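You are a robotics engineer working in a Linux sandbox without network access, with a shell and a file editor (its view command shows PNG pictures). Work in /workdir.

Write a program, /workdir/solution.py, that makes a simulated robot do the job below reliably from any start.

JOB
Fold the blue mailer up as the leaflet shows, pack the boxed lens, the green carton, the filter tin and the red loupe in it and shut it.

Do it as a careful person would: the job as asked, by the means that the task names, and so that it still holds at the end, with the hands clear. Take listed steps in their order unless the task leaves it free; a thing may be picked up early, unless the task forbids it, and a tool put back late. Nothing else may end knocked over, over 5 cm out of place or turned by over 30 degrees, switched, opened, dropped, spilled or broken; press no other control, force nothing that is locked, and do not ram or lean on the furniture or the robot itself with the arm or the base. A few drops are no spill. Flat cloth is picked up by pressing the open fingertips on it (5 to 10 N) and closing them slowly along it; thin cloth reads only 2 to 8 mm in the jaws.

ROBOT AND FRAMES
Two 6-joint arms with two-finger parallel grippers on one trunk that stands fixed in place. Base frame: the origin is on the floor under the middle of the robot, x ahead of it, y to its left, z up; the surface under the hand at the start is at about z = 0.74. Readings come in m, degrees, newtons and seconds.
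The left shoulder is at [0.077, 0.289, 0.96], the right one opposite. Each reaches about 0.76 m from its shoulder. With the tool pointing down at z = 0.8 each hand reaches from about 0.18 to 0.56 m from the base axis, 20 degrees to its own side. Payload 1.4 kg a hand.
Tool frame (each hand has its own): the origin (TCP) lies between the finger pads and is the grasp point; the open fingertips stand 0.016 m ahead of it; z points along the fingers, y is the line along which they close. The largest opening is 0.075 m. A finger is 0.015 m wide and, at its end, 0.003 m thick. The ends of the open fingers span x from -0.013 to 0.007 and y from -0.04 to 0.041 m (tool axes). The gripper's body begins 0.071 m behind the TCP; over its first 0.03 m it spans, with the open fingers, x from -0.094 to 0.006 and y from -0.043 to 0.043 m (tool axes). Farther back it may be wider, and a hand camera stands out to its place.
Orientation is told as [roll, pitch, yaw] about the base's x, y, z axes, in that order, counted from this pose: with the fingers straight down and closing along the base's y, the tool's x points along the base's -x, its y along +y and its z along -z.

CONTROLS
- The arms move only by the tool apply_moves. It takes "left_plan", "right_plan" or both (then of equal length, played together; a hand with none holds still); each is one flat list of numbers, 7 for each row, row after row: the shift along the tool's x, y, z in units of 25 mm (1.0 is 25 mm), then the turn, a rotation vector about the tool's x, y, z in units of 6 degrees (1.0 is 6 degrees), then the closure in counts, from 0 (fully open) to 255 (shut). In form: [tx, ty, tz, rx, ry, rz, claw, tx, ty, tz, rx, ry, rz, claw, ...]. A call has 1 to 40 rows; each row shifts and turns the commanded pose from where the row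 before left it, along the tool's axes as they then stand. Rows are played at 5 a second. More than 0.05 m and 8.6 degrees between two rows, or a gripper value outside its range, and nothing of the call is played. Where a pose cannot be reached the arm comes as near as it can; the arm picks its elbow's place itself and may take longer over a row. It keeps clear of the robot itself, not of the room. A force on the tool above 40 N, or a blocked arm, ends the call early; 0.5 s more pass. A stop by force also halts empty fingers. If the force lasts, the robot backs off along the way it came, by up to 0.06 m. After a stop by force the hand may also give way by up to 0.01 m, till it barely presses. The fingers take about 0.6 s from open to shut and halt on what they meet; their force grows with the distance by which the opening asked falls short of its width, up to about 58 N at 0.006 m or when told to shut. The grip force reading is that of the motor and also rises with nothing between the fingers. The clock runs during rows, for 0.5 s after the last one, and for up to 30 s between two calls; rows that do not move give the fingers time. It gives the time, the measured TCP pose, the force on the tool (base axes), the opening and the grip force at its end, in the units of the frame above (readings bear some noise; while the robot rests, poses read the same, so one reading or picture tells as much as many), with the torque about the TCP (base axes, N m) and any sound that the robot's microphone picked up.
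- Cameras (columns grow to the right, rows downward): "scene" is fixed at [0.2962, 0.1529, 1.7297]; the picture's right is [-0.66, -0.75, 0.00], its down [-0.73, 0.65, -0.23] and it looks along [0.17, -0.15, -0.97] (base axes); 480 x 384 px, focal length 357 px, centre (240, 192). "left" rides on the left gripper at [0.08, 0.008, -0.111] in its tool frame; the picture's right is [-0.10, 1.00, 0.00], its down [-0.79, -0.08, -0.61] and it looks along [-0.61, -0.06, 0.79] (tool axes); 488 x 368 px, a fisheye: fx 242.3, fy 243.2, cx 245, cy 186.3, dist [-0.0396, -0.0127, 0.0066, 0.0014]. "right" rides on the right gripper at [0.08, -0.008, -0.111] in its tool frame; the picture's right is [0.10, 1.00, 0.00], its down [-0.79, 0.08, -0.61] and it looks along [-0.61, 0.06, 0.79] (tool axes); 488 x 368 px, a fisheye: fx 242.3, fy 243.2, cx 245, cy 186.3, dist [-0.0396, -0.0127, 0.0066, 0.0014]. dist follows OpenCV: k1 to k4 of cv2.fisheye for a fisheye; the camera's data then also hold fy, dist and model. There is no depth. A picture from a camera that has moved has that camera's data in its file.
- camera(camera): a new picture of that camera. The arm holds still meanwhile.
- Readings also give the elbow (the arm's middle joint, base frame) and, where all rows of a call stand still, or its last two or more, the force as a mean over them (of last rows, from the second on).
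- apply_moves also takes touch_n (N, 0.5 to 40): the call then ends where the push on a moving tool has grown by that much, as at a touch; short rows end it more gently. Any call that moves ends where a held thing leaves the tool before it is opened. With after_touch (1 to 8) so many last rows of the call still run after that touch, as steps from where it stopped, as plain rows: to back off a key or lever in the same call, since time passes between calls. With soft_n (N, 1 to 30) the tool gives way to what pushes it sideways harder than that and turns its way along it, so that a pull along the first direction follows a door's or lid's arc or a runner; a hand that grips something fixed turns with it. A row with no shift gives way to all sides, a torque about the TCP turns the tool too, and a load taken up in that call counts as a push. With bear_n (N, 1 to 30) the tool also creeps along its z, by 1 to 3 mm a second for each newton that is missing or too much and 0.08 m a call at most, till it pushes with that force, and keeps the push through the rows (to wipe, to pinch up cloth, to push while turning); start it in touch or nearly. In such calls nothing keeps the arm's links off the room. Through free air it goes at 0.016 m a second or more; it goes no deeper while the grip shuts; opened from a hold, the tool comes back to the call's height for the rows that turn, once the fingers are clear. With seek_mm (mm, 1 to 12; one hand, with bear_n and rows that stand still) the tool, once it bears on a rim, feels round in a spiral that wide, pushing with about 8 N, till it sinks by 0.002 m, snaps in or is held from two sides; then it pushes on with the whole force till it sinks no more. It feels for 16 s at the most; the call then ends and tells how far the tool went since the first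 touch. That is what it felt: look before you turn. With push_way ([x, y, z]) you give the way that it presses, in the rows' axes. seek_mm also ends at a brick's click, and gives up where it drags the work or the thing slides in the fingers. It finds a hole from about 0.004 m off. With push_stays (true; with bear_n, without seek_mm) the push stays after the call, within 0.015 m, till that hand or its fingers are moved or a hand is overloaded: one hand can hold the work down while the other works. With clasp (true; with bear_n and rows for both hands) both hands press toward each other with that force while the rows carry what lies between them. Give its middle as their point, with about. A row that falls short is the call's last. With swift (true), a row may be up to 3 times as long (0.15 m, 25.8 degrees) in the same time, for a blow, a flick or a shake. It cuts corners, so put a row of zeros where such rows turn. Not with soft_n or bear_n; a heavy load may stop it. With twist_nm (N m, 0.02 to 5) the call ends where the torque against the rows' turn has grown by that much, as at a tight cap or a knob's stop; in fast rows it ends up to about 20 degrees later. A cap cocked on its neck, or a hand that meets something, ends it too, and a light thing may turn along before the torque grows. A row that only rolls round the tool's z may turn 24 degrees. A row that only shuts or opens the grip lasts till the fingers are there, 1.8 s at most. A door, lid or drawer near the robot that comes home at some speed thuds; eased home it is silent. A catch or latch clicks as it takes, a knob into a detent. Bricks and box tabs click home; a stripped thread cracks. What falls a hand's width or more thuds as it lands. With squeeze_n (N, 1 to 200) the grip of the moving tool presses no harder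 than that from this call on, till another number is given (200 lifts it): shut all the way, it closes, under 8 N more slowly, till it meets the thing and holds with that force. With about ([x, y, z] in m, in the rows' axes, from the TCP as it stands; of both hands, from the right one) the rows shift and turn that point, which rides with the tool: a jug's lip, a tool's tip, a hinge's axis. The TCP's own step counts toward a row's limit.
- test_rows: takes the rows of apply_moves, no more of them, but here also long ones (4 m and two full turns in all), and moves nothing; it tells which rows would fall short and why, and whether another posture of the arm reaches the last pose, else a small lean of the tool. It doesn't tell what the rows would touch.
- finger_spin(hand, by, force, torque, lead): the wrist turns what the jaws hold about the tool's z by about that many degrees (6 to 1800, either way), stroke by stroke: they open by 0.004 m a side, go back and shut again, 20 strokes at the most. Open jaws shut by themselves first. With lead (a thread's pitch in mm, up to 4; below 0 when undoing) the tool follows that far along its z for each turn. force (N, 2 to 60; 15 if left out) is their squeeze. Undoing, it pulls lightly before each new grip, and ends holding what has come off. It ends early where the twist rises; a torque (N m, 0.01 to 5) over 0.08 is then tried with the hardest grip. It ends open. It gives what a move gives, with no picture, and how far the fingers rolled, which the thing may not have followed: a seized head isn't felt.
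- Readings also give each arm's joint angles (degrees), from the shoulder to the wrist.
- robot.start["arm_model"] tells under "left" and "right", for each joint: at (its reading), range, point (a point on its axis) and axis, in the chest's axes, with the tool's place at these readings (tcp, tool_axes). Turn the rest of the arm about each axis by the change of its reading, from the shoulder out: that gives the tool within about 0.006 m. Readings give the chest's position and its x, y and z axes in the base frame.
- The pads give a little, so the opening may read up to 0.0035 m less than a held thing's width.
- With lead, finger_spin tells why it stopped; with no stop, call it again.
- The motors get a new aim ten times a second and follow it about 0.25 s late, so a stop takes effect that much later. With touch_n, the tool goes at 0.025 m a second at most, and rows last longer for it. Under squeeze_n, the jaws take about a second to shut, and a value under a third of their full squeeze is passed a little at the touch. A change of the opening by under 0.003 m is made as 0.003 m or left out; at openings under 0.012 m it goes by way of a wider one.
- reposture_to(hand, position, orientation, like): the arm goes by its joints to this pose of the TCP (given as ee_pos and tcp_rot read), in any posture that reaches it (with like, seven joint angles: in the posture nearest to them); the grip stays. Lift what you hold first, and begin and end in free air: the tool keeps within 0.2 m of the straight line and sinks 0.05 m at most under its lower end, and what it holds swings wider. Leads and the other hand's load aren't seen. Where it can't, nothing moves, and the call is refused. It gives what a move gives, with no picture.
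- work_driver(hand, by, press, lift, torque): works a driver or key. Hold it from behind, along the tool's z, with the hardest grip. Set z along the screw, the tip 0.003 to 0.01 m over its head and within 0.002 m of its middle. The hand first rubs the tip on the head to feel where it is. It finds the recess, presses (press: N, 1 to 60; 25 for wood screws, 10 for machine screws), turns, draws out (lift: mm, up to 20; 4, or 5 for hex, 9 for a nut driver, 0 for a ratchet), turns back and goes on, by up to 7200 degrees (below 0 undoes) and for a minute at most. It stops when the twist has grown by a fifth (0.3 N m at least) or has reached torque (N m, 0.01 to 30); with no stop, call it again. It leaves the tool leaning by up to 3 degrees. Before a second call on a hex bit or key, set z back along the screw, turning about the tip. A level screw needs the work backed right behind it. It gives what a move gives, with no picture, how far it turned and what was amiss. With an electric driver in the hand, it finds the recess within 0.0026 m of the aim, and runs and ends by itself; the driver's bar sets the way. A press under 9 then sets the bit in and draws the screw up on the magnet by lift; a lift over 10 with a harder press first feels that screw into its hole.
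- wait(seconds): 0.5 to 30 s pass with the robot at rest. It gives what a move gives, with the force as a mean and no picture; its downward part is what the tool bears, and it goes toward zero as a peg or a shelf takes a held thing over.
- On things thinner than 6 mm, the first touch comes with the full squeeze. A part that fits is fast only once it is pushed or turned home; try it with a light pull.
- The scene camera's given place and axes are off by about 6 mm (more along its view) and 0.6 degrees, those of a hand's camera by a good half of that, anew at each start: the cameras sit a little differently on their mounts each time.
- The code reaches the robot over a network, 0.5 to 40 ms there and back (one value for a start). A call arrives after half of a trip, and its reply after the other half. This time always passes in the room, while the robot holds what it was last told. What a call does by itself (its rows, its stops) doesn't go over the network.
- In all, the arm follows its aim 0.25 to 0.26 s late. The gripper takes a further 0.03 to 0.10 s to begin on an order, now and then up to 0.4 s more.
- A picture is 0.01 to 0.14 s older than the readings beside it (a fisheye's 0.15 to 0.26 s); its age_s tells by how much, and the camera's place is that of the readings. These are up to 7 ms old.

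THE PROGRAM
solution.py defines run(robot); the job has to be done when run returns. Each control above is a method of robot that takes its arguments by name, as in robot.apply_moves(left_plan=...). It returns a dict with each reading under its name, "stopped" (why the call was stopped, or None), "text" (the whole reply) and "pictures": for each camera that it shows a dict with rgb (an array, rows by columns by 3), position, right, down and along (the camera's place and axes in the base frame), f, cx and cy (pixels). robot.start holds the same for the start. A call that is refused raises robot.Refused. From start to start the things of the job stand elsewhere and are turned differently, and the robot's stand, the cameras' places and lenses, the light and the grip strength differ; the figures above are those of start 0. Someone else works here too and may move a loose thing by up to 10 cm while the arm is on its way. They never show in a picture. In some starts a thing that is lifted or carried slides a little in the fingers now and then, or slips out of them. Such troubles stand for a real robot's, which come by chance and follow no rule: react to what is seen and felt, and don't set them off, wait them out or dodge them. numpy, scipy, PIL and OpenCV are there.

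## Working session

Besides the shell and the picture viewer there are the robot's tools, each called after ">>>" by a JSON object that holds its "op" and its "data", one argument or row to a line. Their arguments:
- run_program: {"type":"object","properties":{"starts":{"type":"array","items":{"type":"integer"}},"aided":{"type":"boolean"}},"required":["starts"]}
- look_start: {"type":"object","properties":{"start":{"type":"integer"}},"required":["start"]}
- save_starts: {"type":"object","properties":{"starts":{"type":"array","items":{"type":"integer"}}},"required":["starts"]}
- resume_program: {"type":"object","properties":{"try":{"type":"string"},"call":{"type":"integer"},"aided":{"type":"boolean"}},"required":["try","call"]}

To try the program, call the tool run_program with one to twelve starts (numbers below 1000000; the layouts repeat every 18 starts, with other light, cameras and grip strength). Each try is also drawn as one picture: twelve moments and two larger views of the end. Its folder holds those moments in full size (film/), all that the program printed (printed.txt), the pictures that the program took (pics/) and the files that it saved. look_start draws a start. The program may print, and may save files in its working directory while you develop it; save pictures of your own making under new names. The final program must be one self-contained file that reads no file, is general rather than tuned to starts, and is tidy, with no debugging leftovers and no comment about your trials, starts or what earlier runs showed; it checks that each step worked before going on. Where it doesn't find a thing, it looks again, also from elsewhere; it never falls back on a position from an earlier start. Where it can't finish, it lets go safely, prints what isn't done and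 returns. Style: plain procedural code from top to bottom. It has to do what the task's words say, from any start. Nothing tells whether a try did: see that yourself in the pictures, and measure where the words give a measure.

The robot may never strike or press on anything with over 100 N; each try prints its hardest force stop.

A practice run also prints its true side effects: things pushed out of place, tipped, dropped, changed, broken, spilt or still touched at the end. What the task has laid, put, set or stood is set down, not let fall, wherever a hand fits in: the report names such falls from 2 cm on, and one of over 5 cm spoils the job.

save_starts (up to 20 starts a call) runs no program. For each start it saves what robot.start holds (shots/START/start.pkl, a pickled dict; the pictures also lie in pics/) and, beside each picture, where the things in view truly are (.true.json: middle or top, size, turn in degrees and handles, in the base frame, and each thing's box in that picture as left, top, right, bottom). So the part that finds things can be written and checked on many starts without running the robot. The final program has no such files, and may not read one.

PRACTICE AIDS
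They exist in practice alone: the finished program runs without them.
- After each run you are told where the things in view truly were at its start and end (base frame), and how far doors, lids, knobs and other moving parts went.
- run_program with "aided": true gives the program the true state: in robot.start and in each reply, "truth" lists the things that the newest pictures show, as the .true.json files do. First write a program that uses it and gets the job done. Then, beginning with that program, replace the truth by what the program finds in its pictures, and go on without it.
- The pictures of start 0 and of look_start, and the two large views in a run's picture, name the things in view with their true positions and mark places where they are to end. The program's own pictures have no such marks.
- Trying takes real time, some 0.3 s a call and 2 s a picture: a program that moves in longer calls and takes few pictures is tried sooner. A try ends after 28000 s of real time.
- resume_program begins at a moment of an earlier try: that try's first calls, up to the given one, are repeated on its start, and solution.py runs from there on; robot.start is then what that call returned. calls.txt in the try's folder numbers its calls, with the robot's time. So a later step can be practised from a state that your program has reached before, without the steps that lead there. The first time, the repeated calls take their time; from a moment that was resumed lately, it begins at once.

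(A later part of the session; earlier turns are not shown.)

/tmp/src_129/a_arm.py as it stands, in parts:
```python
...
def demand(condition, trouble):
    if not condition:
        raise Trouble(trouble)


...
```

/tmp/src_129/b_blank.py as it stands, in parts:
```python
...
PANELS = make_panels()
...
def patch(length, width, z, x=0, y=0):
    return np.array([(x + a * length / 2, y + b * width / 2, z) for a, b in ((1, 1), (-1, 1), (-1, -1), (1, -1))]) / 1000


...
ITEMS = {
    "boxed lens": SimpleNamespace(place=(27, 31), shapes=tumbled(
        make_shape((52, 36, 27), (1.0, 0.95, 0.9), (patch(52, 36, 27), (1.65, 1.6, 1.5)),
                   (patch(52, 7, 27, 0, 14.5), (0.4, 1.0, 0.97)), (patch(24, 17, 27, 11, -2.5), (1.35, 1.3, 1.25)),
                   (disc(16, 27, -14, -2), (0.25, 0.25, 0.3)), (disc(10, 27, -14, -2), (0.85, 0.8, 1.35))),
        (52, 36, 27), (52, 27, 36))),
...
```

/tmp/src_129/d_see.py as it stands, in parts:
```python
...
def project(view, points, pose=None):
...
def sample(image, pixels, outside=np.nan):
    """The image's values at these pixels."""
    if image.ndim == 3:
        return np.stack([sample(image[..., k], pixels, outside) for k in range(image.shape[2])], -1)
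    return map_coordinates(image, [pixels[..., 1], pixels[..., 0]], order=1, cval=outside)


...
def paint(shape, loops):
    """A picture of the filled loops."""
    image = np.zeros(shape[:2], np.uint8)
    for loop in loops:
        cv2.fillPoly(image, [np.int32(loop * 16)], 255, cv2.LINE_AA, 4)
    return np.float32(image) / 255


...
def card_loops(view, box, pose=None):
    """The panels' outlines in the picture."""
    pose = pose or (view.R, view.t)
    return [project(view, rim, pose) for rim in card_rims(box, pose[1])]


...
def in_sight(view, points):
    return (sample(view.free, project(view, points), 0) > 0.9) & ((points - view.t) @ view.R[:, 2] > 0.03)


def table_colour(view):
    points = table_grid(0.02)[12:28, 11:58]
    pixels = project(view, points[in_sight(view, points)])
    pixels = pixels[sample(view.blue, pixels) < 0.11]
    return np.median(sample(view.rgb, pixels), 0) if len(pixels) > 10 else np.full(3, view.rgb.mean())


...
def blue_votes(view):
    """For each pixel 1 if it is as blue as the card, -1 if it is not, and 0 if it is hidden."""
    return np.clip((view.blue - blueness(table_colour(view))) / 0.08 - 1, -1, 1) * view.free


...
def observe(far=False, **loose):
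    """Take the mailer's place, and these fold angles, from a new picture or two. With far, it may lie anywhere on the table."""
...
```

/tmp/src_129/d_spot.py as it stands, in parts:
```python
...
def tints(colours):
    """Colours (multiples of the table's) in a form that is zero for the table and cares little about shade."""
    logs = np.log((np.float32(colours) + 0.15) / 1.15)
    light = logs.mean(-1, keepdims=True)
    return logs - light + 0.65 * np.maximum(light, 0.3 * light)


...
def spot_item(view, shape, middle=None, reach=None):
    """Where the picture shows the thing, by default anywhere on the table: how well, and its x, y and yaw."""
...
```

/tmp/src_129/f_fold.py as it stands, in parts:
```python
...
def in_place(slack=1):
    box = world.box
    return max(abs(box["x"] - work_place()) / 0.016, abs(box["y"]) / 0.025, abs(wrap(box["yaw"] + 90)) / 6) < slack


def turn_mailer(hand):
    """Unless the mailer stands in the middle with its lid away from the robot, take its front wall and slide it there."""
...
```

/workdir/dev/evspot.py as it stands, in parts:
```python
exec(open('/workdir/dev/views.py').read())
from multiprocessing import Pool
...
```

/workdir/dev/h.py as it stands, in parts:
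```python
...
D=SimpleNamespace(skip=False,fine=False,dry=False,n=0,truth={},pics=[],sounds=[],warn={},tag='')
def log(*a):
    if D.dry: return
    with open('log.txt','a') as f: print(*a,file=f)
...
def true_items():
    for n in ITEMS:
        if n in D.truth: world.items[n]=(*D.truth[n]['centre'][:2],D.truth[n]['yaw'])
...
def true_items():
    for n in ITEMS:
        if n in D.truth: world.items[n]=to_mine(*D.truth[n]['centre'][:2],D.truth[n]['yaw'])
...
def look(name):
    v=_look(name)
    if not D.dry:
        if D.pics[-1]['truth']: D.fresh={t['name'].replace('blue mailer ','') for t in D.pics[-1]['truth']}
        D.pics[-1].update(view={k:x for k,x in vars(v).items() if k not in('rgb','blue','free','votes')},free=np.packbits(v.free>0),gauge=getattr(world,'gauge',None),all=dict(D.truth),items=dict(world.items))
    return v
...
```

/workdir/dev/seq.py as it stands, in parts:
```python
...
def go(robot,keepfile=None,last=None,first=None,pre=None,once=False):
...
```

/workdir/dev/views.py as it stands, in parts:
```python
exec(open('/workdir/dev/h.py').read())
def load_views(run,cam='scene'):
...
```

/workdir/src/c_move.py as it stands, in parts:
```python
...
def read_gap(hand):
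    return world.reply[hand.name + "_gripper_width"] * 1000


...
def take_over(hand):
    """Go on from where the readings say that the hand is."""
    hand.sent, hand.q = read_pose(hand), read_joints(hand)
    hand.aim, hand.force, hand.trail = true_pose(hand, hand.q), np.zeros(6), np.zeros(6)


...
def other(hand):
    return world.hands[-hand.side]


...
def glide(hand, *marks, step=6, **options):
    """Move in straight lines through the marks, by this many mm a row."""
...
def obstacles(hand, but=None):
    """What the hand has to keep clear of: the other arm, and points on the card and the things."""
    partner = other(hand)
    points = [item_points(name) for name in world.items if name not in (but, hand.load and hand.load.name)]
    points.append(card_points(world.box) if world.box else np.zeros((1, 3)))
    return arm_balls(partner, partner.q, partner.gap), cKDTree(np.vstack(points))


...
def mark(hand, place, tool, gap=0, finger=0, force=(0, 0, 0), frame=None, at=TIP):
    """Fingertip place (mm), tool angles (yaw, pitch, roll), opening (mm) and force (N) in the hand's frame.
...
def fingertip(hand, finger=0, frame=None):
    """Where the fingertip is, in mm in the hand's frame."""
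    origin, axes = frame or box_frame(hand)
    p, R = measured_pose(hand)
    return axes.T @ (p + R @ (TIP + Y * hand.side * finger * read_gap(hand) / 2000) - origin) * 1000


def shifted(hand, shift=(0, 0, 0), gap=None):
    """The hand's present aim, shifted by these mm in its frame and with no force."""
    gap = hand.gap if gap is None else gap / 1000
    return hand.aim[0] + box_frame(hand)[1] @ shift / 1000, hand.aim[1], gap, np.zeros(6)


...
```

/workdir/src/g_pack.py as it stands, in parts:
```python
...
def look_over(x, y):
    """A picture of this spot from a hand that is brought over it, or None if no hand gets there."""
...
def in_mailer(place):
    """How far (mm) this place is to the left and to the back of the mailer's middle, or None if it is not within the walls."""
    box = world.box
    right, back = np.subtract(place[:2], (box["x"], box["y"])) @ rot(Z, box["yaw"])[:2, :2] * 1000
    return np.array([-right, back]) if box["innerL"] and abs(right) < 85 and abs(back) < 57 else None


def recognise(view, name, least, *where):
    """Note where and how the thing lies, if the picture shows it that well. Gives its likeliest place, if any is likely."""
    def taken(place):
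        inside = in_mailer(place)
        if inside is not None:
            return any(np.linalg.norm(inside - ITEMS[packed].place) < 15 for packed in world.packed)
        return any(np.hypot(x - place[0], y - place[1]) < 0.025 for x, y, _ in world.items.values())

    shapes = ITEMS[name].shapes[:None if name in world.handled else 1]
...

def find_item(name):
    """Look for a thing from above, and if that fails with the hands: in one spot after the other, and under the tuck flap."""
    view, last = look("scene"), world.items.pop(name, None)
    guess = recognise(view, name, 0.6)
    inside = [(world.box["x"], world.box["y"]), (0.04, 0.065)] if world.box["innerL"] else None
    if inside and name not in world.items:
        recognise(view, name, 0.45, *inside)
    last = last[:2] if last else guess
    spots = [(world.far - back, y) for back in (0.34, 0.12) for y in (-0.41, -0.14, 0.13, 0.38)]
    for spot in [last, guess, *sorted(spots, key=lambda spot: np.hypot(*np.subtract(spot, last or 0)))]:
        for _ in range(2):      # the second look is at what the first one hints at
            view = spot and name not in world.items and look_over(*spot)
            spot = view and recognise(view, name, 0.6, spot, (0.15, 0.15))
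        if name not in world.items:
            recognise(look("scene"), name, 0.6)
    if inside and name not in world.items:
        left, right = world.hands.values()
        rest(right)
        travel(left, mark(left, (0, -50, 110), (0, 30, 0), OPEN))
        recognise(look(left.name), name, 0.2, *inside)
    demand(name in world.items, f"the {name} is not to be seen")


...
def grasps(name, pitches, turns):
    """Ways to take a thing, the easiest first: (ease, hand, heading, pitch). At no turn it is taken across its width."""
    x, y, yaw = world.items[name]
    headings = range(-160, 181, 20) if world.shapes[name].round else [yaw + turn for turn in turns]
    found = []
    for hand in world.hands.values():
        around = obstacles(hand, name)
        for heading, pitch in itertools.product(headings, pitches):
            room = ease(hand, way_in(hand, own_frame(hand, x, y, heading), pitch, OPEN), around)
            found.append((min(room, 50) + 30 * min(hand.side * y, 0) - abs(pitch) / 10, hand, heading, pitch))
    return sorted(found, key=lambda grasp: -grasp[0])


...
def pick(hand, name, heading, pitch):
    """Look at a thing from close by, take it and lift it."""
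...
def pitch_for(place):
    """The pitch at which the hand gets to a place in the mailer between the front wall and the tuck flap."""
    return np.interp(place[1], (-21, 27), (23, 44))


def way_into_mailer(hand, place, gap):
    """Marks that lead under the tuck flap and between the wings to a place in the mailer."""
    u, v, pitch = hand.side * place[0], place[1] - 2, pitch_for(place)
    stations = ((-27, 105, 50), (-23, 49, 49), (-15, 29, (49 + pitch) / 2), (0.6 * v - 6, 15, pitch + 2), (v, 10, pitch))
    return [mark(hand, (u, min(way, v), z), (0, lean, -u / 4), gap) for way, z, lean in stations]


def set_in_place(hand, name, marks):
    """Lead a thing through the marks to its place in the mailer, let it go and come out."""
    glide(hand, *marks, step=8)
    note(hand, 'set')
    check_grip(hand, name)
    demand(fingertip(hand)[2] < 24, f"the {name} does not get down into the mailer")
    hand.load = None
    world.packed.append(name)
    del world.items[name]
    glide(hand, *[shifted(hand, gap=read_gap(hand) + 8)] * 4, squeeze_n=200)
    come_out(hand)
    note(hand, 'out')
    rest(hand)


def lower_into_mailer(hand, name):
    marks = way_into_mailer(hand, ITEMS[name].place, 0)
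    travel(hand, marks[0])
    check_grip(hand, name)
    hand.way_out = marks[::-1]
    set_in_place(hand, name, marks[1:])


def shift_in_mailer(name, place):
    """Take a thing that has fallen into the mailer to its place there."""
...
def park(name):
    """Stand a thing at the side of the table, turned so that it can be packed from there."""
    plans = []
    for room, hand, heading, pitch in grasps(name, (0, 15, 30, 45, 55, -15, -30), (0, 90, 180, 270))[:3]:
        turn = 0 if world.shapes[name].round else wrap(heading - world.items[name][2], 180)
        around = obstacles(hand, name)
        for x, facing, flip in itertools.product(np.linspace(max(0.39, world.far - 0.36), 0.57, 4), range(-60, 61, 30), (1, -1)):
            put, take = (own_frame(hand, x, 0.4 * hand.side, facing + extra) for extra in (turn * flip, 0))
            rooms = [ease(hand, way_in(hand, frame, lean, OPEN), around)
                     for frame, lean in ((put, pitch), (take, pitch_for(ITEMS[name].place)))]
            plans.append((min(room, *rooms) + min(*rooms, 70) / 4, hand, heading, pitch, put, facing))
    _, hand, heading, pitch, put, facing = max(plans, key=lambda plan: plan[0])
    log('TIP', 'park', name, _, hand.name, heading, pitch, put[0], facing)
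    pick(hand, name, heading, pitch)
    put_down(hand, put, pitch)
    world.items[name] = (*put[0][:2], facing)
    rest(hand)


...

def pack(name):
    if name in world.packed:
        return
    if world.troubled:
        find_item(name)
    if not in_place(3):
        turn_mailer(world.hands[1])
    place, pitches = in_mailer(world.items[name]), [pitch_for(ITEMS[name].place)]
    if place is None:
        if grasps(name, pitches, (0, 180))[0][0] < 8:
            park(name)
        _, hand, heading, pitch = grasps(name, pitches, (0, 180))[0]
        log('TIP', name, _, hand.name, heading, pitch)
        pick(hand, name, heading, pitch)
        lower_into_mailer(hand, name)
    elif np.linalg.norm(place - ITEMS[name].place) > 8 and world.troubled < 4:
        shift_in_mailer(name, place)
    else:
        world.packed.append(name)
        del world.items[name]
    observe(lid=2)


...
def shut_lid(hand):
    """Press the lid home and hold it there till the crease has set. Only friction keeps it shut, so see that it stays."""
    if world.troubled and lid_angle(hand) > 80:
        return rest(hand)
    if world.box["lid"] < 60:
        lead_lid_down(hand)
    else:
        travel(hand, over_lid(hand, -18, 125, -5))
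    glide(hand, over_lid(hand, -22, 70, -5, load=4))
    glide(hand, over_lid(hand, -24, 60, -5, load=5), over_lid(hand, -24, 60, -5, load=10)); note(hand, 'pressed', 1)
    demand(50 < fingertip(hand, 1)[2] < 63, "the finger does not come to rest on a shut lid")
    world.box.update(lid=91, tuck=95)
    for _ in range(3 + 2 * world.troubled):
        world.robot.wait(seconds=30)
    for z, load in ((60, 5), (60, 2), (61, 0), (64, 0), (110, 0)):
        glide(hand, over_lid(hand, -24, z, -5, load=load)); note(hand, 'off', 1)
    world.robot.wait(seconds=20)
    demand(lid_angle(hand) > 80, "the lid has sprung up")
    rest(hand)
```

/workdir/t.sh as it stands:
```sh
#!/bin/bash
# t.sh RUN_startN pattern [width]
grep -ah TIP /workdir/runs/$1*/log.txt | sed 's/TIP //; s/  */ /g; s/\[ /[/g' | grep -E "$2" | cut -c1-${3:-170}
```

View /tmp/a.png

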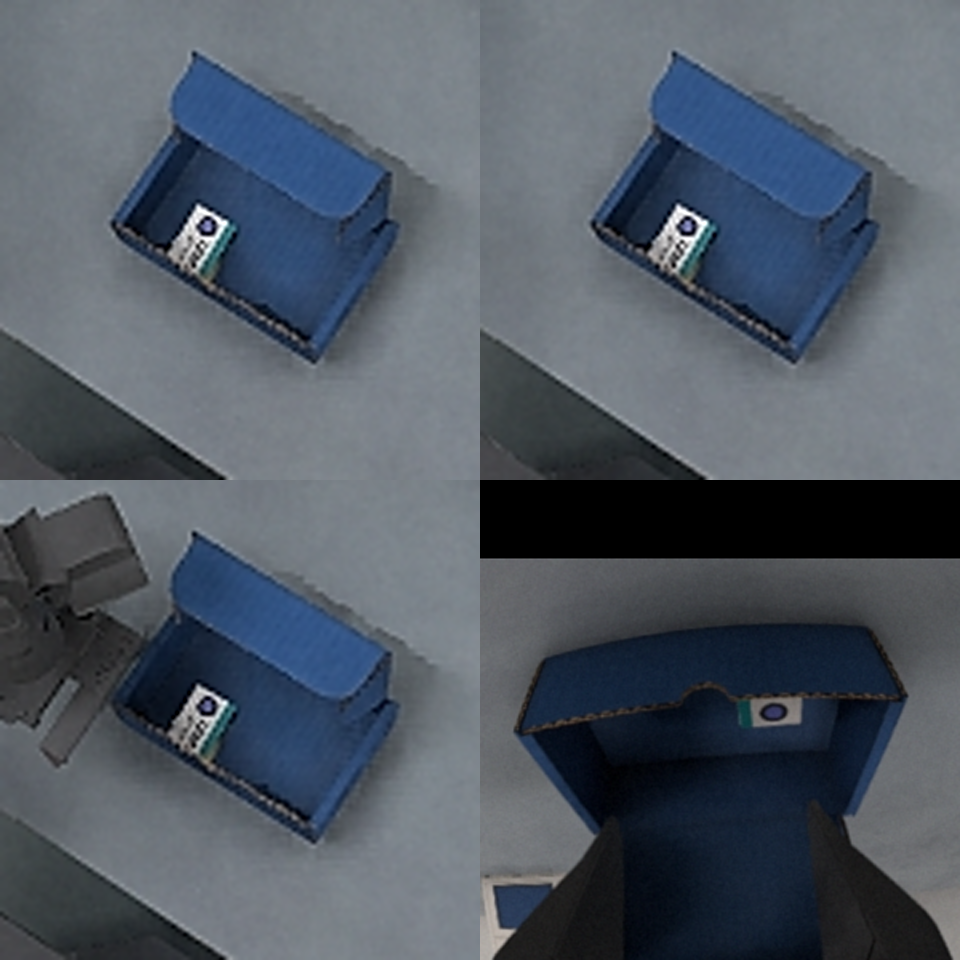

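```bash
cd /workdir && grep -n "def paint" -A10 src/d_see.py && grep -n "def high_mark" -A62 src/d_see.py | cut -d- -f2- | head -90
```

```text
82:def paint(shape, loops):
83-    """A picture of the filled loops."""
84-    image = np.zeros(shape[:2], np.uint8)
85-    for loop in loops:
86-        cv2.fillPoly(image, [np.int32(loop * 16)], 255, cv2.LINE_AA, 4)
87-    return np.float32(image) / 255
88-
89-
90-def card_rims(box, eye):
91-    """For each panel, points round the face that is turned to the eye."""
92-    return [PANELS[name].rim @ R.T + t + 0.0015 * R[:, 2] * np.tanh(300 * (eye - t) @ R[:, 2])
228:def high_mark(hand):
    """A pose from which the hand's camera overlooks the work place."""
    return mark(hand, (110, 310, 300), (-15, 0, 25), hand.gap * 1000, frame=own_frame(hand))


def overview(camera):
    """A picture of the work place from the scene camera, or from the left hand held high."""
    if camera == "scene":
        return look(camera)
    left, right = world.hands.values()
    rest(right)
    travel(left, high_mark(left))
    view = look(camera)
    rest(left)
    return view


def locate_mailer(view, far, loose):
    """Fit the mailer where it last lay; if it fits badly there, or with far, search for it."""
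    box, share = (world.box, 0) if far else fit_mailer(view, world.box, loose)
    for reach, turn in [(1.0, 180)] if far else [(0.12, 48), (0.3, 88)]:
        if share < (0.6 if reach < 0.2 else 0.25):
            elsewhere = fit_mailer(view, search_mailer(view, world.box, reach, turn), loose)
            if elsewhere[1] > share and (far or cover(view, elsewhere[0]) > max(1.15 * cover(view, box), 0)):
                box, share = elsewhere
    seen(box, share, [])
    return box, share


def observe(far=False, **loose):
    """Take the mailer's place, and these fold angles, from a new picture or two. With far, it may lie anywhere on the table."""
    sightings = []
    for camera in ("left", "scene"):
        if all(share < 0.5 for _, share, _ in sightings):
            view = overview(camera)
            sightings.append((*locate_mailer(view, far, loose), view))
    box, share, view = max(sightings, key=lambda sighting: sighting[1])
    demand(share > 0.2, "the mailer is not to be seen")
    world.box = box
    return view


def confirm(panel, unfolded, **loose):
    """Observe the mailer, and make sure that this panel does not still stand at its former angle."""
    view = observe(**loose)
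    former = dict(world.box, **{panel: unfolded})
    change = np.subtract(*(paint(view.votes.shape, card_loops(view, box)) for box in (former, world.box)))
    change *= cv2.erode(np.uint8(np.abs(change) > 0.5), np.ones((3, 3))) * view.free
    log('TIP confirm', panel, round((change * view.votes).sum()), round(np.abs(change).sum()))
    if (change * view.votes).sum() > 15 + 0.3 * np.abs(change).sum():
        world.box = former
        raise Trouble("the picture shows that the card is not folded")


def find_leaflet(view):
    """How far away the leaflet's foot is, to judge by the nearest of its blue drawings."""
    grid = table_grid(0.005)
    card = cv2.dilate(paint(view.rgb.shape, card_loops(view, world.box)), np.ones((7, 7)))
    blue = sample(view.votes - card, project(view, grid), 0) > 0.3
    blue = cv2.erode(np.uint8(blue & (np.abs(grid[..., 1]) < 0.3) & (grid[..., 0] > 0.58)), np.ones((5, 7)))
    return grid[blue > 0, 0].min() - 0.04 if blue.any() else 0.6
```

```bash
cd /workdir && python3 - <<'E'
import sys
sys.path.insert(0,'/workdir/dev');from ed import *
fun('src/d_spot.py','tinted','''def packed_loops(view):
    """Loops in the picture round the things that have been packed."""
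    box = world.box
    for name in world.packed:
        (left, back), (length, width, height) = ITEMS[name].place, ITEMS[name].shapes[0].size
        corners = np.vstack([patch(width + 8, length + 8, z, -left, back) for z in (0, height + 3)])
        yield cv2.convexHull(np.float32(project(view, corners @ rot(Z, box["yaw"]).T + [box["x"], box["y"], TABLE])))[:, 0]


def tinted(view, points):
    """The tints at these points, but zero where they are hidden or show the card or a packed thing."""
    card = cv2.dilate(paint(view.rgb.shape, card_loops(view, world.box)), np.ones((7, 7))) * np.clip(view.votes + 0.7, 0, 1)
    pixels = project(view, points)
    colours = tints(sample(view.rgb, pixels, 0) / table_colour(view))
    unlike = np.clip(np.abs(colours @ np.float32([-0.45, 1, -0.55])) / 0.12 - 1, 0, 1)      # greener or redder than the card's blue
    shown = in_sight(view, points) * (1 - sample(paint(view.rgb.shape, packed_loops(view)), pixels, 0))
    return colours * (shown * (1 - sample(card, pixels, 0) * (1 - unlike)))[..., None]
''')
E
grep -n "def patch" -A4 src/b_blank.py; grep -n "^def look" -A28 src/d_see.py | cut -d- -f2- | grep -n "votes"
cat > /tmp/e1.py <<'E'
exec(open('/workdir/dev/views.py').read())
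run=sys.argv[1]
names=list(ITEMS);tags=['PackLens','PackCarto','PackTin','PackLoupe']
vs=[v for v in load_views(run,None) if v.tag in tags and v.cam in('left','scene')]
for k,t in enumerate(tags):
    w=[v for v in vs if v.tag==t]
    if not w: continue
    v=w[-1];world.box={**dict.fromkeys(PANELS,0),**v.prior};world.far=.7
    if not hasattr(v,'votes'): v.votes=blue_votes(v)
    out=[]
    for j,n in enumerate(names):
        if j<k: continue
        world.packed=names[:k] if j==k else names[:k+1]
        f=max(((*spot_item(v,s,(world.box['x'],world.box['y']),(.04,.065)),i) for i,s in enumerate(ITEMS[n].shapes)),key=lambda f:f[0]+.1*(f[2]==0))
        e=np.hypot(*np.subtract(f[1][:2],v.true_items[n][:2]))*1e3 if j==k and v.true_items and n in v.true_items else -1
        out.append(f"{'T' if j==k else 'f'}{f[0]:.2f}"+(f"/s{f[2]}/e{e:.0f}" if j==k else ''))
    print(run[4:],v.cam[0],t[4:],*out,end=' | ')
print()
E
sed -i '1a import sys' /tmp/e1.py; nproc; for s in 57 58 65 71 75 76 77 78 79 81; do echo 129_start$s; done | xargs -P 4 -n1 python3 /tmp/e1.py 2>&1 | sed 's/start[0-9]* //2g' | tail -20
```

```text
69:def patch(length, width, z, x=0, y=0):
70-    return np.array([(x + a * length / 2, y + b * width / 2, z) for a, b in ((1, 1), (-1, 1), (-1, -1), (1, -1))]) / 1000
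71-
72-
73-def lying(*discs):
19:    view.votes = blue_votes(view)
2
start65 l Lens T0.73/s0/e2 f0.00 f0.00 f0.00 | l Carto T0.93/s0/e5 f0.00 f0.00 | l Tin T0.83/s0/e4 f0.00 | l Loupe T0.77/s0/e2 | 
start71 l Lens T0.67/s0/e2 f0.00 f0.00 f0.00 | l Carto T0.92/s0/e6 f0.00 f0.00 | l Tin T0.94/s0/e3 f0.00 | l Loupe T0.80/s0/e2 | 
start58 l Lens T0.50/s0/e1 f0.00 f0.00 f0.00 | l Carto T0.94/s0/e4 f0.00 f0.00 | l Tin T0.93/s0/e3 f0.00 | l Loupe T0.80/s0/e2 | 
start57 l Lens T0.59/s0/e2 f0.00 f0.00 f0.00 | l Carto T0.93/s0/e6 f0.00 f0.00 | l Tin T0.95/s0/e4 f0.00 | l Loupe T0.67/s0/e3 | 
start76 l Lens T0.37/s0/e1 f0.00 f0.00 f0.00 | l Carto T0.93/s0/e3 f0.00 f0.00 | l Tin T0.94/s0/e2 f0.00 | l Loupe T0.76/s0/e3 | 
start77 l Lens T0.64/s0/e2 f0.00 f0.00 f0.00 | l Carto T0.93/s0/e3 f0.00 f0.00 | l Tin T0.91/s0/e3 f0.00 | l Loupe T0.62/s0/e3 | 
start78 l Lens T0.78/s0/e3 f0.00 f0.00 f0.00 | l Carto T0.94/s0/e5 f0.00 f0.00 | l Tin T0.93/s0/e3 f0.00 | l Loupe T0.74/s0/e3 | 
start75 l Lens T0.54/s0/e2 f0.00 f0.00 f0.00 | l Carto T0.91/s0/e7 f0.00 f0.00 | l Tin T0.94/s0/e4 f0.00 | l Loupe T0.70/s0/e3 | 
start79 l Lens T0.47/s0/e2 f0.00 f0.00 f0.00 | l Carto T0.93/s0/e3 f0.00 f0.00 | l Tin T0.86/s0/e2 f0.00 | l Loupe T0.64/s0/e3 | 
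start81 l Lens T0.53/s0/e3 f0.00 f0.00 f0.00 | l Carto T0.92/s0/e4 f0.00 f0.00 | l Tin T0.89/s0/e2 f0.00 | l Loupe T0.76/s0/e3 | 
```

```bash
cd /workdir && python3 - <<'E'
import sys
sys.path.insert(0,'/workdir/dev');from ed import *
f='src/g_pack.py'
sub(f,'''        inside = in_mailer(place)
        if inside is not None:
            return any(np.linalg.norm(inside - ITEMS[packed].place) < 15 for packed in world.packed)
        return any(np.hypot(x - place[0], y - place[1]) < 0.025 for x, y, _ in world.items.values())
''','''        return any(np.hypot(x - place[0], y - place[1]) < 0.025 for x, y, _ in world.items.values())
''')
fun(f,'find_item','''def find_in_mailer(name, view):
    """How far (mm) the picture shows the thing from its place in the mailer. It is infinitely far if it is not in there."""
    world.items.pop(name, None)
    recognise(view, name, 0.2, (world.box["x"], world.box["y"]), (0.04, 0.065))
    place = in_mailer(world.items[name]) if name in world.items else None
    return np.inf if place is None else np.linalg.norm(place - ITEMS[name].place)


def find_item(name):
    """Look for a thing in the mailer and from above, and if that fails with the hands, in one spot after the other."""
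    last = world.items.pop(name, None)
    if world.box["innerL"] and find_in_mailer(name, observe()) < np.inf:
        return
    world.items.pop(name, None)
    guess = recognise(look("scene"), name, 0.6)
    last = last[:2] if last else guess
    spots = [(world.far - back, y) for back in (0.34, 0.12) for y in (-0.41, -0.14, 0.13, 0.38)]
    for spot in [last, guess, *sorted(spots, key=lambda spot: np.hypot(*np.subtract(spot, last or 0)))]:
        for _ in range(2):      # the second look is at what the first one hints at
            view = spot and name not in world.items and look_over(*spot)
            spot = view and recognise(view, name, 0.6, spot, (0.15, 0.15))
        if name not in world.items:
            recognise(look("scene"), name, 0.6)
    demand(name in world.items, f"the {name} is not to be seen")
''')
sub(f,'''    hand.load = None
    world.packed.append(name)
    del world.items[name]
    glide(hand, *[shifted(hand, gap=read_gap(hand) + 8)] * 4, squeeze_n=200)''','''    hand.load = None
    glide(hand, *[shifted(hand, gap=read_gap(hand) + 8)] * 4, squeeze_n=200)''')
fun(f,'pack','''def pack(name):
    """Put a thing in its place in the mailer, and see that it lies there."""
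    if not in_place(3):
        turn_mailer(world.hands[1])
    if world.troubled:
        find_item(name)
    place, pitches = in_mailer(world.items[name]), [pitch_for(ITEMS[name].place)]
    if place is None:
        if grasps(name, pitches, (0, 180))[0][0] < 8:
            park(name)
        _, hand, heading, pitch = grasps(name, pitches, (0, 180))[0]
        log('TIP', name, _, hand.name, heading, pitch)
        pick(hand, name, heading, pitch)
        lower_into_mailer(hand, name)
    elif world.troubled < 5:
        shift_in_mailer(name, place)
    off = 0 if D.dry else find_in_mailer(name, observe(lid=2))
    log('TIP off slot', round(min(off, 999)))
    demand(off < 12 + 4 * world.troubled, f"the {name} does not lie in its place")
    world.packed.append(name)
    del world.items[name]
''')
sub(f,'''        around = obstacles(hand, name)
        for x, facing, flip in''','''        around = obstacles(hand, name)
        for x, facing, flip in''')
sub(f,'''            plans.append((min(room, *rooms) + min(*rooms, 70) / 4, hand''','''            rooms.append(4000 * (around[1].query(put[0] + 0.01 * Z)[0] - 0.04))
            plans.append((min(room, *rooms) + min(*rooms, 70) / 4, hand''')
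E
grep -n "def session" -A32 dev/h.py | cut -d- -f2- | cut -c1-200; grep -n "def keep" -A8 dev/h.py | cut -c1-260
```

```text
124:def session(robot,cal=None,keepfile=None):
    try: yield begin(robot,cal,keepfile)
    except Exception as e:
        import traceback
        tb=' < '.join(f'{f.name}:{f.lineno}' for f in traceback.extract_tb(e.__traceback__)[:1:-1])
        msg=f'TIP FAIL {type(e).__name__} {e} | {tb} | '+' '.join(l for l in world.reply.get('text','').split('\n') if 'reach' in l or 'short' in l)[:400]
        msg+=' '.join(f" {h.name[0]}:{np.round(fingertip(h))} F{world.reply[h.name+'_force']} q{np.round(h.q)}" for h in world.hands.values()) if world.box else ''
        log(msg,'' if D.dry else state());D.dry and print(msg)
    finally: finish()
def step(tag,f,*a,**k):
    D.tag=tag;f(*a);assume(**k);snap();true_box();keep(tag)

def true_items():
    for n in ITEMS:
        if n in D.truth: world.items[n]=(*D.truth[n]['centre'][:2],D.truth[n]['yaw'])
def item_state():
    b=truth_box();o,A=own_frame(world.hands[1],b['x'],b['y'],wrap(b['yaw'],90))
    log('TIP items',*[f"{n.split()[1]}{np.round(A.T@(np.r_[to_mine(*D.truth[n]['centre'][:2],0)[:2],D.truth[n]['centre'][2]]-o)*1000).astype(int)} {wrap(D.truth[n]['yaw']-world.box['yaw'],180):.0f} t{

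def overlay(view,box,pose=None,k=2):
    o=cv2.resize(np.uint8(view.rgb),None,fx=k,fy=k,interpolation=cv2.INTER_CUBIC)
    for rim in card_rims(box,view.t): cv2.polylines(o,[np.int32((project(view,rim,pose)+.5)*k*16-8)],True,(255,255,0),1,cv2.LINE_AA,4)
    return o
def mont(ims,n=4,W=1440,path='/tmp/v.png'):
    w=W//n;h=int(w*ims[0].shape[0]/ims[0].shape[1]);ims=[cv2.resize(i,(w,h),interpolation=cv2.INTER_AREA) for i in ims];ims+=[ims[0]*0]*(-len(ims)%n)
    cv2.imwrite(path,np.vstack([np.hstack(ims[i:i+n]) for i in range(0,len(ims),n)])[...,::-1])
PIV={'front':(0,-59),'back':(0,59),'lid':(0,117.3),'tuck':(0,232),'fear':(90,-88.3),'bear':(90,88.3),'outer':(93,0),'top':(151.5,0),'inner':(158,0),'wing':(82,173)}
def true_state(T,fresh=None):
    """pose and angles in the true base frame"""
    m=T['blue mailer'];ang={n:T[w]['now'] for n,w in _m.TRUE.items() if w in T};P=panel_poses(dict(x=0,y=0,yaw=0,**ang));A=[[0,0]];B=[m['centre'][:2]]
    for n,w in _m.TRUE.items():
        if w in T and (fresh is None or w in fresh) and (n in('front','back','outerL','outerR') or abs(ang.get(PANELS[n].parent,0))+abs(ang.get(PANELS[PANELS[n].parent].parent,0))+abs(ang.get('back',0
            p=PIV[n.rstrip('LR')];A.append((P[n][0]@[p[0]*(-1 if n[-1]=='L' else 1)/1e3,p[1]/1e3,0]+P[n][1])[:2]);B.append(T[w]['pivot'][:2])
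42:def keep(name):
43-    if D.dry: return
44-    log('TIP == keep',name,'call',D.n,state())
45-    pickle.dump(dict(w={k:v for k,v in vars(world).items() if k not in('robot','reply')},n=D.n,truth=D.truth),open(f'keep_{name}.pkl','wb'))
46-def old_cal(hand,B):
47-    hand.true=SimpleNamespace(at=B['at']-B['off'],range=B['rng'],points=B['pt'],axes=B['ax'],tcp=B['tcp'],R=B['R'],sag=B['sag'],mount_turn=B['mR'],mount_shift=B['mt']);hand.level=TABLE;take_over(hand)
48-def begin(robot,cal=None,keepfile=None):
49-    world.robot=Spy(robot);world.reply=robot.start;world.box={};world.far=0.6;world.items={};world.scene_error=np.zeros(6);world.clicks=0;world.handled=set();world.shapes={n:i.shapes[0] for n,i in ITEMS.items()}
50-    if keepfile:
```

```bash
cd /workdir && sed -i 's/recognise(view, name, 0.2, (world.box/recognise(view, name, 0.12, (world.box/' src/g_pack.py && sed -n 50,58p dev/h.py | cut -c1-240; cat > solution.py <<'E'
exec(open('/workdir/dev/seq.py').read())
def pre():
    world.handled.add('boxed lens')
    for h in world.hands.values(): take_over(h);h.gap=read_gap(h)/1000
def run(robot): go(robot,('129_start62','StraiMaile'),pre=pre)
E
```

```text
    if keepfile:
        k=pickle.load(open(glob.glob(f'/workdir/runs/{keepfile[0]}*/keep_{keepfile[1]}.pkl')[0],'rb'));vars(world).update(k['w']);D.n=k['n'];D.truth={**k['truth'],**D.truth}
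        for h in world.hands.values(): vars(h).setdefault('friction',FRICTION_BAND);vars(h).setdefault('level',TABLE+(0.0028 if keepfile[0]=='079' else 0));vars(h).setdefault('load',None);vars(h).setdefault('holds',None);vars(h).setdefault(
        if D.dry: D.truth=k['truth'];robot.sync()
        else: world.reply=world.robot.wait(seconds=0.5)
    else:
        world.hands={1:make_hand('left',1),-1:make_hand('right',-1)}
        if cal:
            B=pickle.load(open(f'/workdir/dev/{cal}.pkl','rb'))
```

>>> {"op": "resume_program", "data": {
  "try": "129_start62",
  "call": 700,
  "aided": true
}}

```text
start 62: the program ran to its end; ended at 1811 s after 91 calls; force stops 0; side effects: none; picture: runs/130_start62/film.png
truly, at the start (base frame, m): blue mailer middle [0.371, -0.049, 0.741], turned -78.0 degrees; boxed lens middle [0.436, 0.169, 0.753], turned 118.0 degrees; blue mailer inside top [0.375, -0.048, 0.743], turned -78.0 degrees; green carton middle [0.441, 0.258, 0.751], turned -96.0 degrees; filter tin middle [0.585, -0.509, 0.75], turned 54.0 degrees; red loupe middle [0.358, -0.454, 0.754], turned 132.0 degrees; blue mailer left outer wall middle [0.346, 0.071, 0.741], turned to -0.0 degrees (shut 90.0, open 0.0); blue mailer left wall top middle [0.34, 0.103, 0.741], turned to 0.0 degrees (shut 90.0, open 0.0); blue mailer right front ear middle [0.309, -0.18, 0.741], turned to -0.0 degrees (shut 90.0, open 0.0); blue mailer left inner wall middle [0.333, 0.134, 0.741], turned to 0.0 degrees (shut 90.0, open 0.0); blue mailer left front ear middle [0.263, 0.047, 0.741], turned to -0.0 degrees (shut 90.0, open 0.0); blue mailer right wall top middle [0.402, -0.201, 0.741], turned to 0.0 degrees (shut 90.0, open 0.0); blue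 mailer right outer wall middle [0.396, -0.169, 0.741], turned to -0.0 degrees (shut 90.0, open 0.0); blue mailer right inner wall middle [0.409, -0.232, 0.741], turned to 0.0 degrees (shut 90.0, open 0.0); blue mailer left back ear middle [0.433, 0.082, 0.741], turned to 0.0 degrees (shut 90.0, open 0.0); blue mailer front wall middle [0.285, -0.067, 0.741], turned to 0.0 degrees (shut 90.0, open 0.0)
truly, at the end (base frame, m): blue mailer middle [0.403, 0.01, 0.741], turned -90.0 degrees; boxed lens middle [0.433, 0.037, 0.756], turned 179.0 degrees; blue mailer inside top [0.407, 0.01, 0.743], turned -90.0 degrees; green carton middle [0.429, -0.017, 0.754], turned -2.0 degrees; filter tin middle [0.387, 0.04, 0.765], turned 80.0 degrees; red loupe middle [0.381, -0.018, 0.757], turned -126.0 degrees; blue mailer left wall top middle [0.403, 0.1, 0.8], turned to 88.8 degrees (shut 90.0, open 0.0); blue mailer right wall top middle [0.404, -0.08, 0.8], turned to 88.7 degrees (shut 90.0, open 0.0); blue mailer left outer wall middle [0.403, 0.103, 0.771], turned to 89.5 degrees (shut 90.0, open 0.0); blue mailer left inner wall middle [0.403, 0.096, 0.771], turned to 90.5 degrees (shut 90.0, open 0.0); blue mailer right outer wall middle [0.404, -0.084, 0.771], turned to 89.5 degrees (shut 90.0, open 0.0); blue mailer left lid wing middle [0.403, 0.089, 0.776], turned to 98.7 degrees (shut 90.0, open 0.0); blue mailer right inner wall middle [0.404, -0.077, 0.771], turned to 90.6 degrees (shut 90.0, open 0.0); blue mailer right lid wing middle [0.404, -0.067, 0.776], turned to 103.2 degrees (shut 90.0, open 0.0); blue mailer front wall middle [0.344, 0.009, 0.77], turned to 89.4 degrees (shut 90.0, open 0.0); blue mailer tuck flap middle [0.351, 0.009, 0.769], turned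 to 97.2 degrees (shut 90.0, open 0.0)
truly, parts that move: blue mailer left outer wall turns from 90 (shut) to 0 (open) degrees: -0 at the start, -0.1 to 90.7 on the way, 89.5 at the end; blue mailer left wall top turns from 90 (shut) to 0 (open) degrees: 0 at the start, -0.2 to 99.3 on the way, 88.8 at the end; blue mailer right front ear turns from 90 (shut) to 0 (open) degrees: -0 at the start, -78.4 to 171.2 on the way, 89.5 at the end; blue mailer left inner wall turns from 90 (shut) to 0 (open) degrees: 0 at the start, -0.1 to 110.4 on the way, 90.5 at the end; blue mailer left front ear turns from 90 (shut) to 0 (open) degrees: -0 at the start, -78.4 to 170.3 on the way, 89.5 at the end; blue mailer right wall top turns from 90 (shut) to 0 (open) degrees: 0 at the start, -0.1 to 98.8 on the way, 88.7 at the end; blue mailer right outer wall turns from 90 (shut) to 0 (open) degrees: -0 at the start, -0 to 91 on the way, 89.5 at the end; blue mailer right inner wall turns from 90 (shut) to 0 (open) degrees: 0 at the start, 0 to 109.8 on the way, 90.6 at the end
Trying to pack the boxed lens: the boxed lens is no longer where it was.
```

```bash
cd /workdir && cut -c1-190 runs/130_start62/log.txt | grep TIP | head -60
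```

```text
TIP boxed lens 45.6 left -30 44.0
TIP found close boxed lens 0.00 [  0.362   0.402 271.   ] err -19 364 89
TIP retry PackLens call 687: the boxed lens is no longer where it was | demand:31 < demand:10 < pick:110 < pack:226 l:[403. -37.  80.] g75 r:[ 373. -102.  169.] g75 front=90 back=90 tuck=86 
TIP resync left 2
TIP seen 0.87 n0 x-1.0 y-1.2 yaw+0.1
TIP seen 0.86 n0 x-0.3 y+0.1 yaw+0.1
TIP found (52, 36, 27) boxed lens 0.46 [  0.382   0.036 184.   ] err 2 -2 2
TIP 701 l regrip [ 31 -30  11] F [ 0 -1  1] g37 o1 
TIP 702 l set [24 31 15] F [ 0 -2  2] g35 o0 
TIP 704 l out [ 27 -26 104] F [0 0 0] g43 o1 
TIP seen 0.89 n0 x-0.2 y-0.1 yaw+0.1
TIP found (52, 36, 27) boxed lens 0.64 [  0.44    0.029 176.   ] err 2 -2 -0
TIP off slot 3
TIP == keep PackLens call 708 
TIP items lens[26 28 14] 88 t0 carton[392  92   9] -58 t0 tin[-519  182    8] -35 t0 loupe[-464  -45   12] 43 t0
TIP green carton 45.6 left 30 44.0
TIP found close green carton 0.97 [ 0.508  0.398 30.   ] err 0 1 -0
TIP 712 l grip [393  93   8] F [0 0 1] g33 o1 
TIP 713 l lifted [388  82  56] F [ 0  1 -1] g33 o1 
TIP 715 l set [-30  31  17] F [ 0 -1  2] g33 o1 
TIP 717 l out [-27 -28 103] F [0 0 0] g41 o1 
TIP seen 0.84 n0 x+0.0 y-0.1 yaw+0.1
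TIP found (56, 34, 22) green carton 0.91 [ 0.44  -0.025 -3.   ] err 4 -3 -0
TIP off slot 4
TIP == keep PackCarto call 721 
TIP items lens[26 28 14] 88 t0 carton[-27  26  12] 89 t0 tin[-519  182    8] -35 t0 loupe[-464  -45   12] 43 t0
TIP filter tin 40.92053044941875 right -20 23.4375
TIP resync right 3
TIP found close filter tin 0.97 [ 0.573 -0.514  0.   ] err -11 3 0
TIP 726 r grip [517 173   8] F [0 1 0] g44 o1 
TIP 727 r lifted [511 159  52] F [ 1  2 -2] g44 o1 
TIP 730 r set [-30 -27  20] F [ 1 -3  4] g44 o1 
TIP 732 r out [-27 -27 102] F [ 1  0 -1] g52 o1 wingL=99
TIP seen 0.87 n0 x+0.2 y-0.0 yaw-0.3
TIP found (45, 45, 20) filter tin 0.72 [0.391 0.032 0.   ] err -6 -3 0
TIP off slot 2
TIP == keep PackTin call 736 
TIP items lens[27 31 14] 90 t0 carton[-27  26  12] 89 t0 tin[ 29 -14  23] -10 t44 loupe[-463  -48   12] 43 t0
TIP red loupe 47.7 right -100 23.0
TIP found close red loupe 0.94 [ 0.359 -0.459  0.   ] err 1 -1 0
TIP 740 r grip [463 -45   5] F [0 0 1] g36 o1 
TIP 741 r lifted [453 -44  56] F [ 0  0 -1] g36 o1 
TIP 743 r set [ 29 -24  12] F [ 1 -2  2] g35 o2 
TIP 745 r out [ 30 -27 103] F [ 2 -1  1] g43 o2 
TIP seen 0.88 n0 x-1.0 y+0.2 yaw-0.5
TIP found (38, 38, 28) red loupe 0.62 [ 0.387 -0.024  0.   ] err -1 -2 0
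TIP off slot 2
TIP == keep PackLoupe call 749 
TIP items lens[27 31 14] -90 t0 carton[-27  26  12] 89 t0 tin[ 29 -14  23] -10 t44 loupe[-28 -22  15] -35 t0
TIP 753 r astride [ -1  35 151] F [-1  3  2] g39 o1 lid=15 tuck=110
TIP 754 r astride [ -1  18 138] F [0 2 2] g37 o1 lid=28 tuck=114
TIP 756 r astride [ -2   3 121] F [-1  1  4] g37 o1 lid=43 tuck=116
TIP 757 r astride [ -1  -9 102] F [0 0 4] g37 o2 lid=58
TIP 758 r astride [ -1 -13  93] F [-1  0  4] g37 o1 lid=66
TIP 759 r astride [  0 -17  80] F [ 0 -1  4] g37 o1 lid=76 tuck=112
TIP 762 r pressed [  2 -12  58] F [1 0 9] g70 o1 lid=91 tuck=96
TIP 766 r off [  2 -12  58] F [1 1 6] g70 o0 tuck=99
TIP 767 r off [  2 -11  59] F [1 1 3] g70 o1 
TIP 768 r off [  1 -13  60] F [0 1 2] g70 o1 
TIP 769 r off [  4 -23  62] F [ 0  0 -2] g70 o1 
```

```bash
cd /workdir && for s in 57 58 65 71 75 76 77 78 79 81; do echo -n "$s: "; grep -E " set \[" runs/129_start$s/log.txt | sed -E 's/.* set \[ *([-0-9]+) +([-0-9]+) +([-0-9]+)\].*/(\1,\2,\3)/' | tr '\n' ' '; grep "TIP items" runs/129_start$s/log.txt | tail -1 | cut -c10- | sed -E 's/ +/ /g'; done; ./t.sh 129_start57 "TIP lid|pressed|retry" 170 | head; ./t.sh 129_start75 "TIP lid|pressed|retry" 170 | head
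```

```text
57: (28,27,9) (-25,27,10) (-29,-23,10) (28,-24,12)  lens[27 28 14] -89 t0 carton[-26 28 12] 90 t0 tin[ 28 -22 11] -79 t0 loupe[-30 -24 15] 24 t0
58: (28,27,12) (-23,25,9) (-28,-25,9) (30,-25,9)  lens[27 27 14] -90 t0 carton[-25 29 12] -88 t0 tin[ 27 -22 11] 59 t0 loupe[-30 -25 15] -36 t0
65: (27,28,9) (-26,28,8) (-28,-25,14) (29,-25,11)  lens[25 28 15] -89 t0 carton[-27 29 13] 90 t0 tin[ 29 -22 12] -38 t0 loupe[-30 -25 16] 29 t0
71: (30,28,12) (-26,31,14) (-26,-25,9) (32,-25,9)  lens[27 31 16] 89 t0 carton[-26 25 14] 89 t0 tin[ 26 -26 13] 17 t0 loupe[-32 -29 17] 55 t0
75: (28,26,8) (-26,26,8) (-28,-23,9) (31,-25,13)  lens[26 28 14] 89 t0 carton[-27 28 12] 89 t0 tin[ 26 -22 11] 77 t0 loupe[-32 -25 15] 25 t0
76: (26,31,13) (-24,27,9) (-28,-23,9) (29,-26,10)  lens[27 31 15] -89 t0 carton[-25 28 13] -89 t0 tin[ 25 -28 12] -75 t0 loupe[-30 -26 16] -36 t0
77: (24,33,16) (-24,27,7) (-28,-23,11) (32,-24,13)  lens[29 25 15] 89 t0 carton[-25 26 13] 87 t0 tin[ 28 -25 12] 16 t0 loupe[-32 -24 16] -74 t0
78: (28,28,9) (-27,27,11) (-28,-24,11) (32,-25,10)  lens[26 29 16] 85 t0 carton[-29 27 14] 87 t0 tin[ 27 -23 13] 10 t0 loupe[-30 -26 17] -83 t0
79: (27,29,9) (-25,28,10) (-27,-25,11) (32,-24,11)  lens[26 30 14] -89 t0 carton[-26 27 12] -89 t0 tin[ 27 -22 11] 59 t0 loupe[-30 -21 15] -77 t0
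81: (28,28,10) (-25,28,12) (-28,-22,14) (30,-24,10)  lens[26 30 15] -89 t0 carton[-27 28 13] 90 t0 tin[ 30 -22 12] -63 t0 loupe[-27 -26 16] -33 t0
302 l pressed [193 0 8] F [3 -1 20] g0 o18 tuck=172
821 r pressed [1 -13 58] F [2 1 11] g70 o1 front=89 lid=91 tuck=93
retry ShutLid call 832: the lid has sprung up | demand:31 < demand:10 < shut_lid:290 l:[369. -99. 168.] g41 r:[150. -21. 113.] g75 
844 r pressed [3 -30 57] F [2 -2 15] g69 o2 lid=91 tuck=93
retry ShutLid call 857: the lid has sprung up | demand:31 < demand:10 < shut_lid:290 l:[368. -98. 169.] g59 r:[149. -20. 112.] g75 
869 r pressed [3 -30 57] F [2 -2 16] g69 o1 lid=91 tuck=93
retry ClearCarto call 170: the fingers have not caught the green carton squarely | demand:31 < demand:10 < pick:118 < park:200 < clear_away:212 l:[261. 44. 4.] g0 r:[336.
retry SlideMailePlace call 287: a pose is out of the right arm's reach | send:117 < send:85 < glide:128 < push_along:82 l:[314. -286. 171.] g0 r:[-73. 211. -6.] g0 X=404 
352 l pressed [196 -5 8] F [3 -2 20] g0 o21 tuck=172
835 r pressed [3 -13 58] F [0 1 10] g70 o0 lid=91 tuck=94
retry ShutLid call 846: the lid has sprung up | demand:31 < demand:10 < shut_lid:290 l:[367. -113. 169.] g41 r:[151. -20. 114.] g75 
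858 r pressed [6 -31 57] F [3 -2 15] g69 o1 lid=91 tuck=94
```

```bash
cd /workdir && python3 - <<'E'
import sys
sys.path.insert(0,'/workdir/dev');from ed import *
f='src/g_pack.py'
sub(f,'''    stations = ((-27, 105, 50), (-23, 49, 49), (-15, 29, (49 + pitch) / 2), (0.6 * v - 6, 15, pitch + 2), (v, 10, pitch))
    return [mark(hand, (u, min(way, v), z), (0, lean, -u / 4), gap) for way, z, lean in stations]''',
'''    way = [(min(back, v - 6), z, lean) for back, z, lean in ((-27, 105, 50), (-23, 49, 49), (-15, 29, (49 + pitch) / 2), (11, 14, pitch + 2))]
    return [mark(hand, (u, back, z), (0, lean, -u / 4), gap) for back, z, lean in [*way, (v, 10, pitch)]]''')
sub(f,'''fingertip(hand)[2] < 24, f"the {name} does''','''fingertip(hand)[2] < 12 + pitch_for(ITEMS[name].place) / 4, f"the {name} does''')
sub(f,'range(3 + 2 * world.troubled)','range(5 + 2 * world.troubled)')
E
cat dev/build.py; python3 dev/build.py && wc solution.py && grep -nE "\bD\.|log\(|note\(|found\(|seen\(|TIP" solution.py | head; python3 -c "
exec(open('/workdir/solution.py').read())"
```

```text
import glob,re,sys
HEAD='''"""Fold the blue mailer, pack the four things in it and shut it.

The flat mailer's known outline first serves to measure the arms and the cameras. The things are then cleared away,
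the mailer is pushed into place and folded with one hand while the other holds it, and the things are packed.
"""
'''
parts=[]
for f in sorted(glob.glob('/workdir/src/[a-y]_*.py')):
    out=[]
    for l in open(f).read().rstrip('\n').split('\n'):
        if re.match(r'\s*(note|log|seen|found|failed|set_gauge|snap)\(|\s*D\.fine|\s*if D\.dry',l) or l.endswith('#dev'): continue
        l=re.sub(r'; note\(.*\)$','',l).replace(' and not D.dry','').replace('D.skip or ','')
        out.append(l)
    parts.append('\n'.join(out))
s=HEAD+'\n\n\n'.join(parts)+'\n'
assert not re.search(r'\bD\.|TIP |\bnote\b|\bstate\(',s.replace('TIP - ','').replace('TIP + ','').replace('TIP = ','').replace('@ TIP ','')),re.findall(r'.*(?:\bD\.|\bnote\b|\bstate\().*',s)
compile(s,'solution','exec')
open(sys.argv[1] if len(sys.argv)>1 else '/workdir/solution.py','w').write(s)
print(len(s.split('\n')),'lines')Traceback (most recent call last):
  File "/workdir/dev/build.py", line 17, in <module>
    assert not re.search(r'\bD\.|TIP |\bnote\b|\bstate\(',s.replace('TIP - ','').replace('TIP + ','').replace('TIP = ','').replace('@ TIP ','')),re.findall(r'.*(?:\bD\.|\bnote\b|\bstate\().*',s)
           ^^^^^^^^^^^^^^^^^^^^^^^^^^^^^^^^^^^^^^^^^^^^^^^^^^^^^^^^^^^^^^^^^^^^^^^^^^^^^^^^^^^^^^^^^^^^^^^^^^^^^^^^^^^^^^^^^^^^^^^^^^^^^^^^^^^^^
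AssertionError: ['    off = 0 if D.dry else find_in_mailer(name, observe(lid=2))']
```

```bash
cd /workdir && python3 - <<'E'
import sys
sys.path.insert(0,'/workdir/dev');from ed import *
sub('src/g_pack.py','''    off = 0 if D.dry else find_in_mailer(name, observe(lid=2))
''','''    if D.dry: return world.packed.append(name), world.items.pop(name)
    off = find_in_mailer(name, observe(lid=2))
''')
E
python3 dev/build.py && grep -nE "\bD\.|log\(|note\(|found\(|seen\(" solution.py | head; python3 -c "
exec(open('/workdir/solution.py').read())"; cp solution.py dev/solution_131.py; rm -rf /tmp/src_131; cp -r src /tmp/src_131
```

```text
1982 lines
910:    logs = np.log((np.float32(colours) + 0.15) / 1.15)
```

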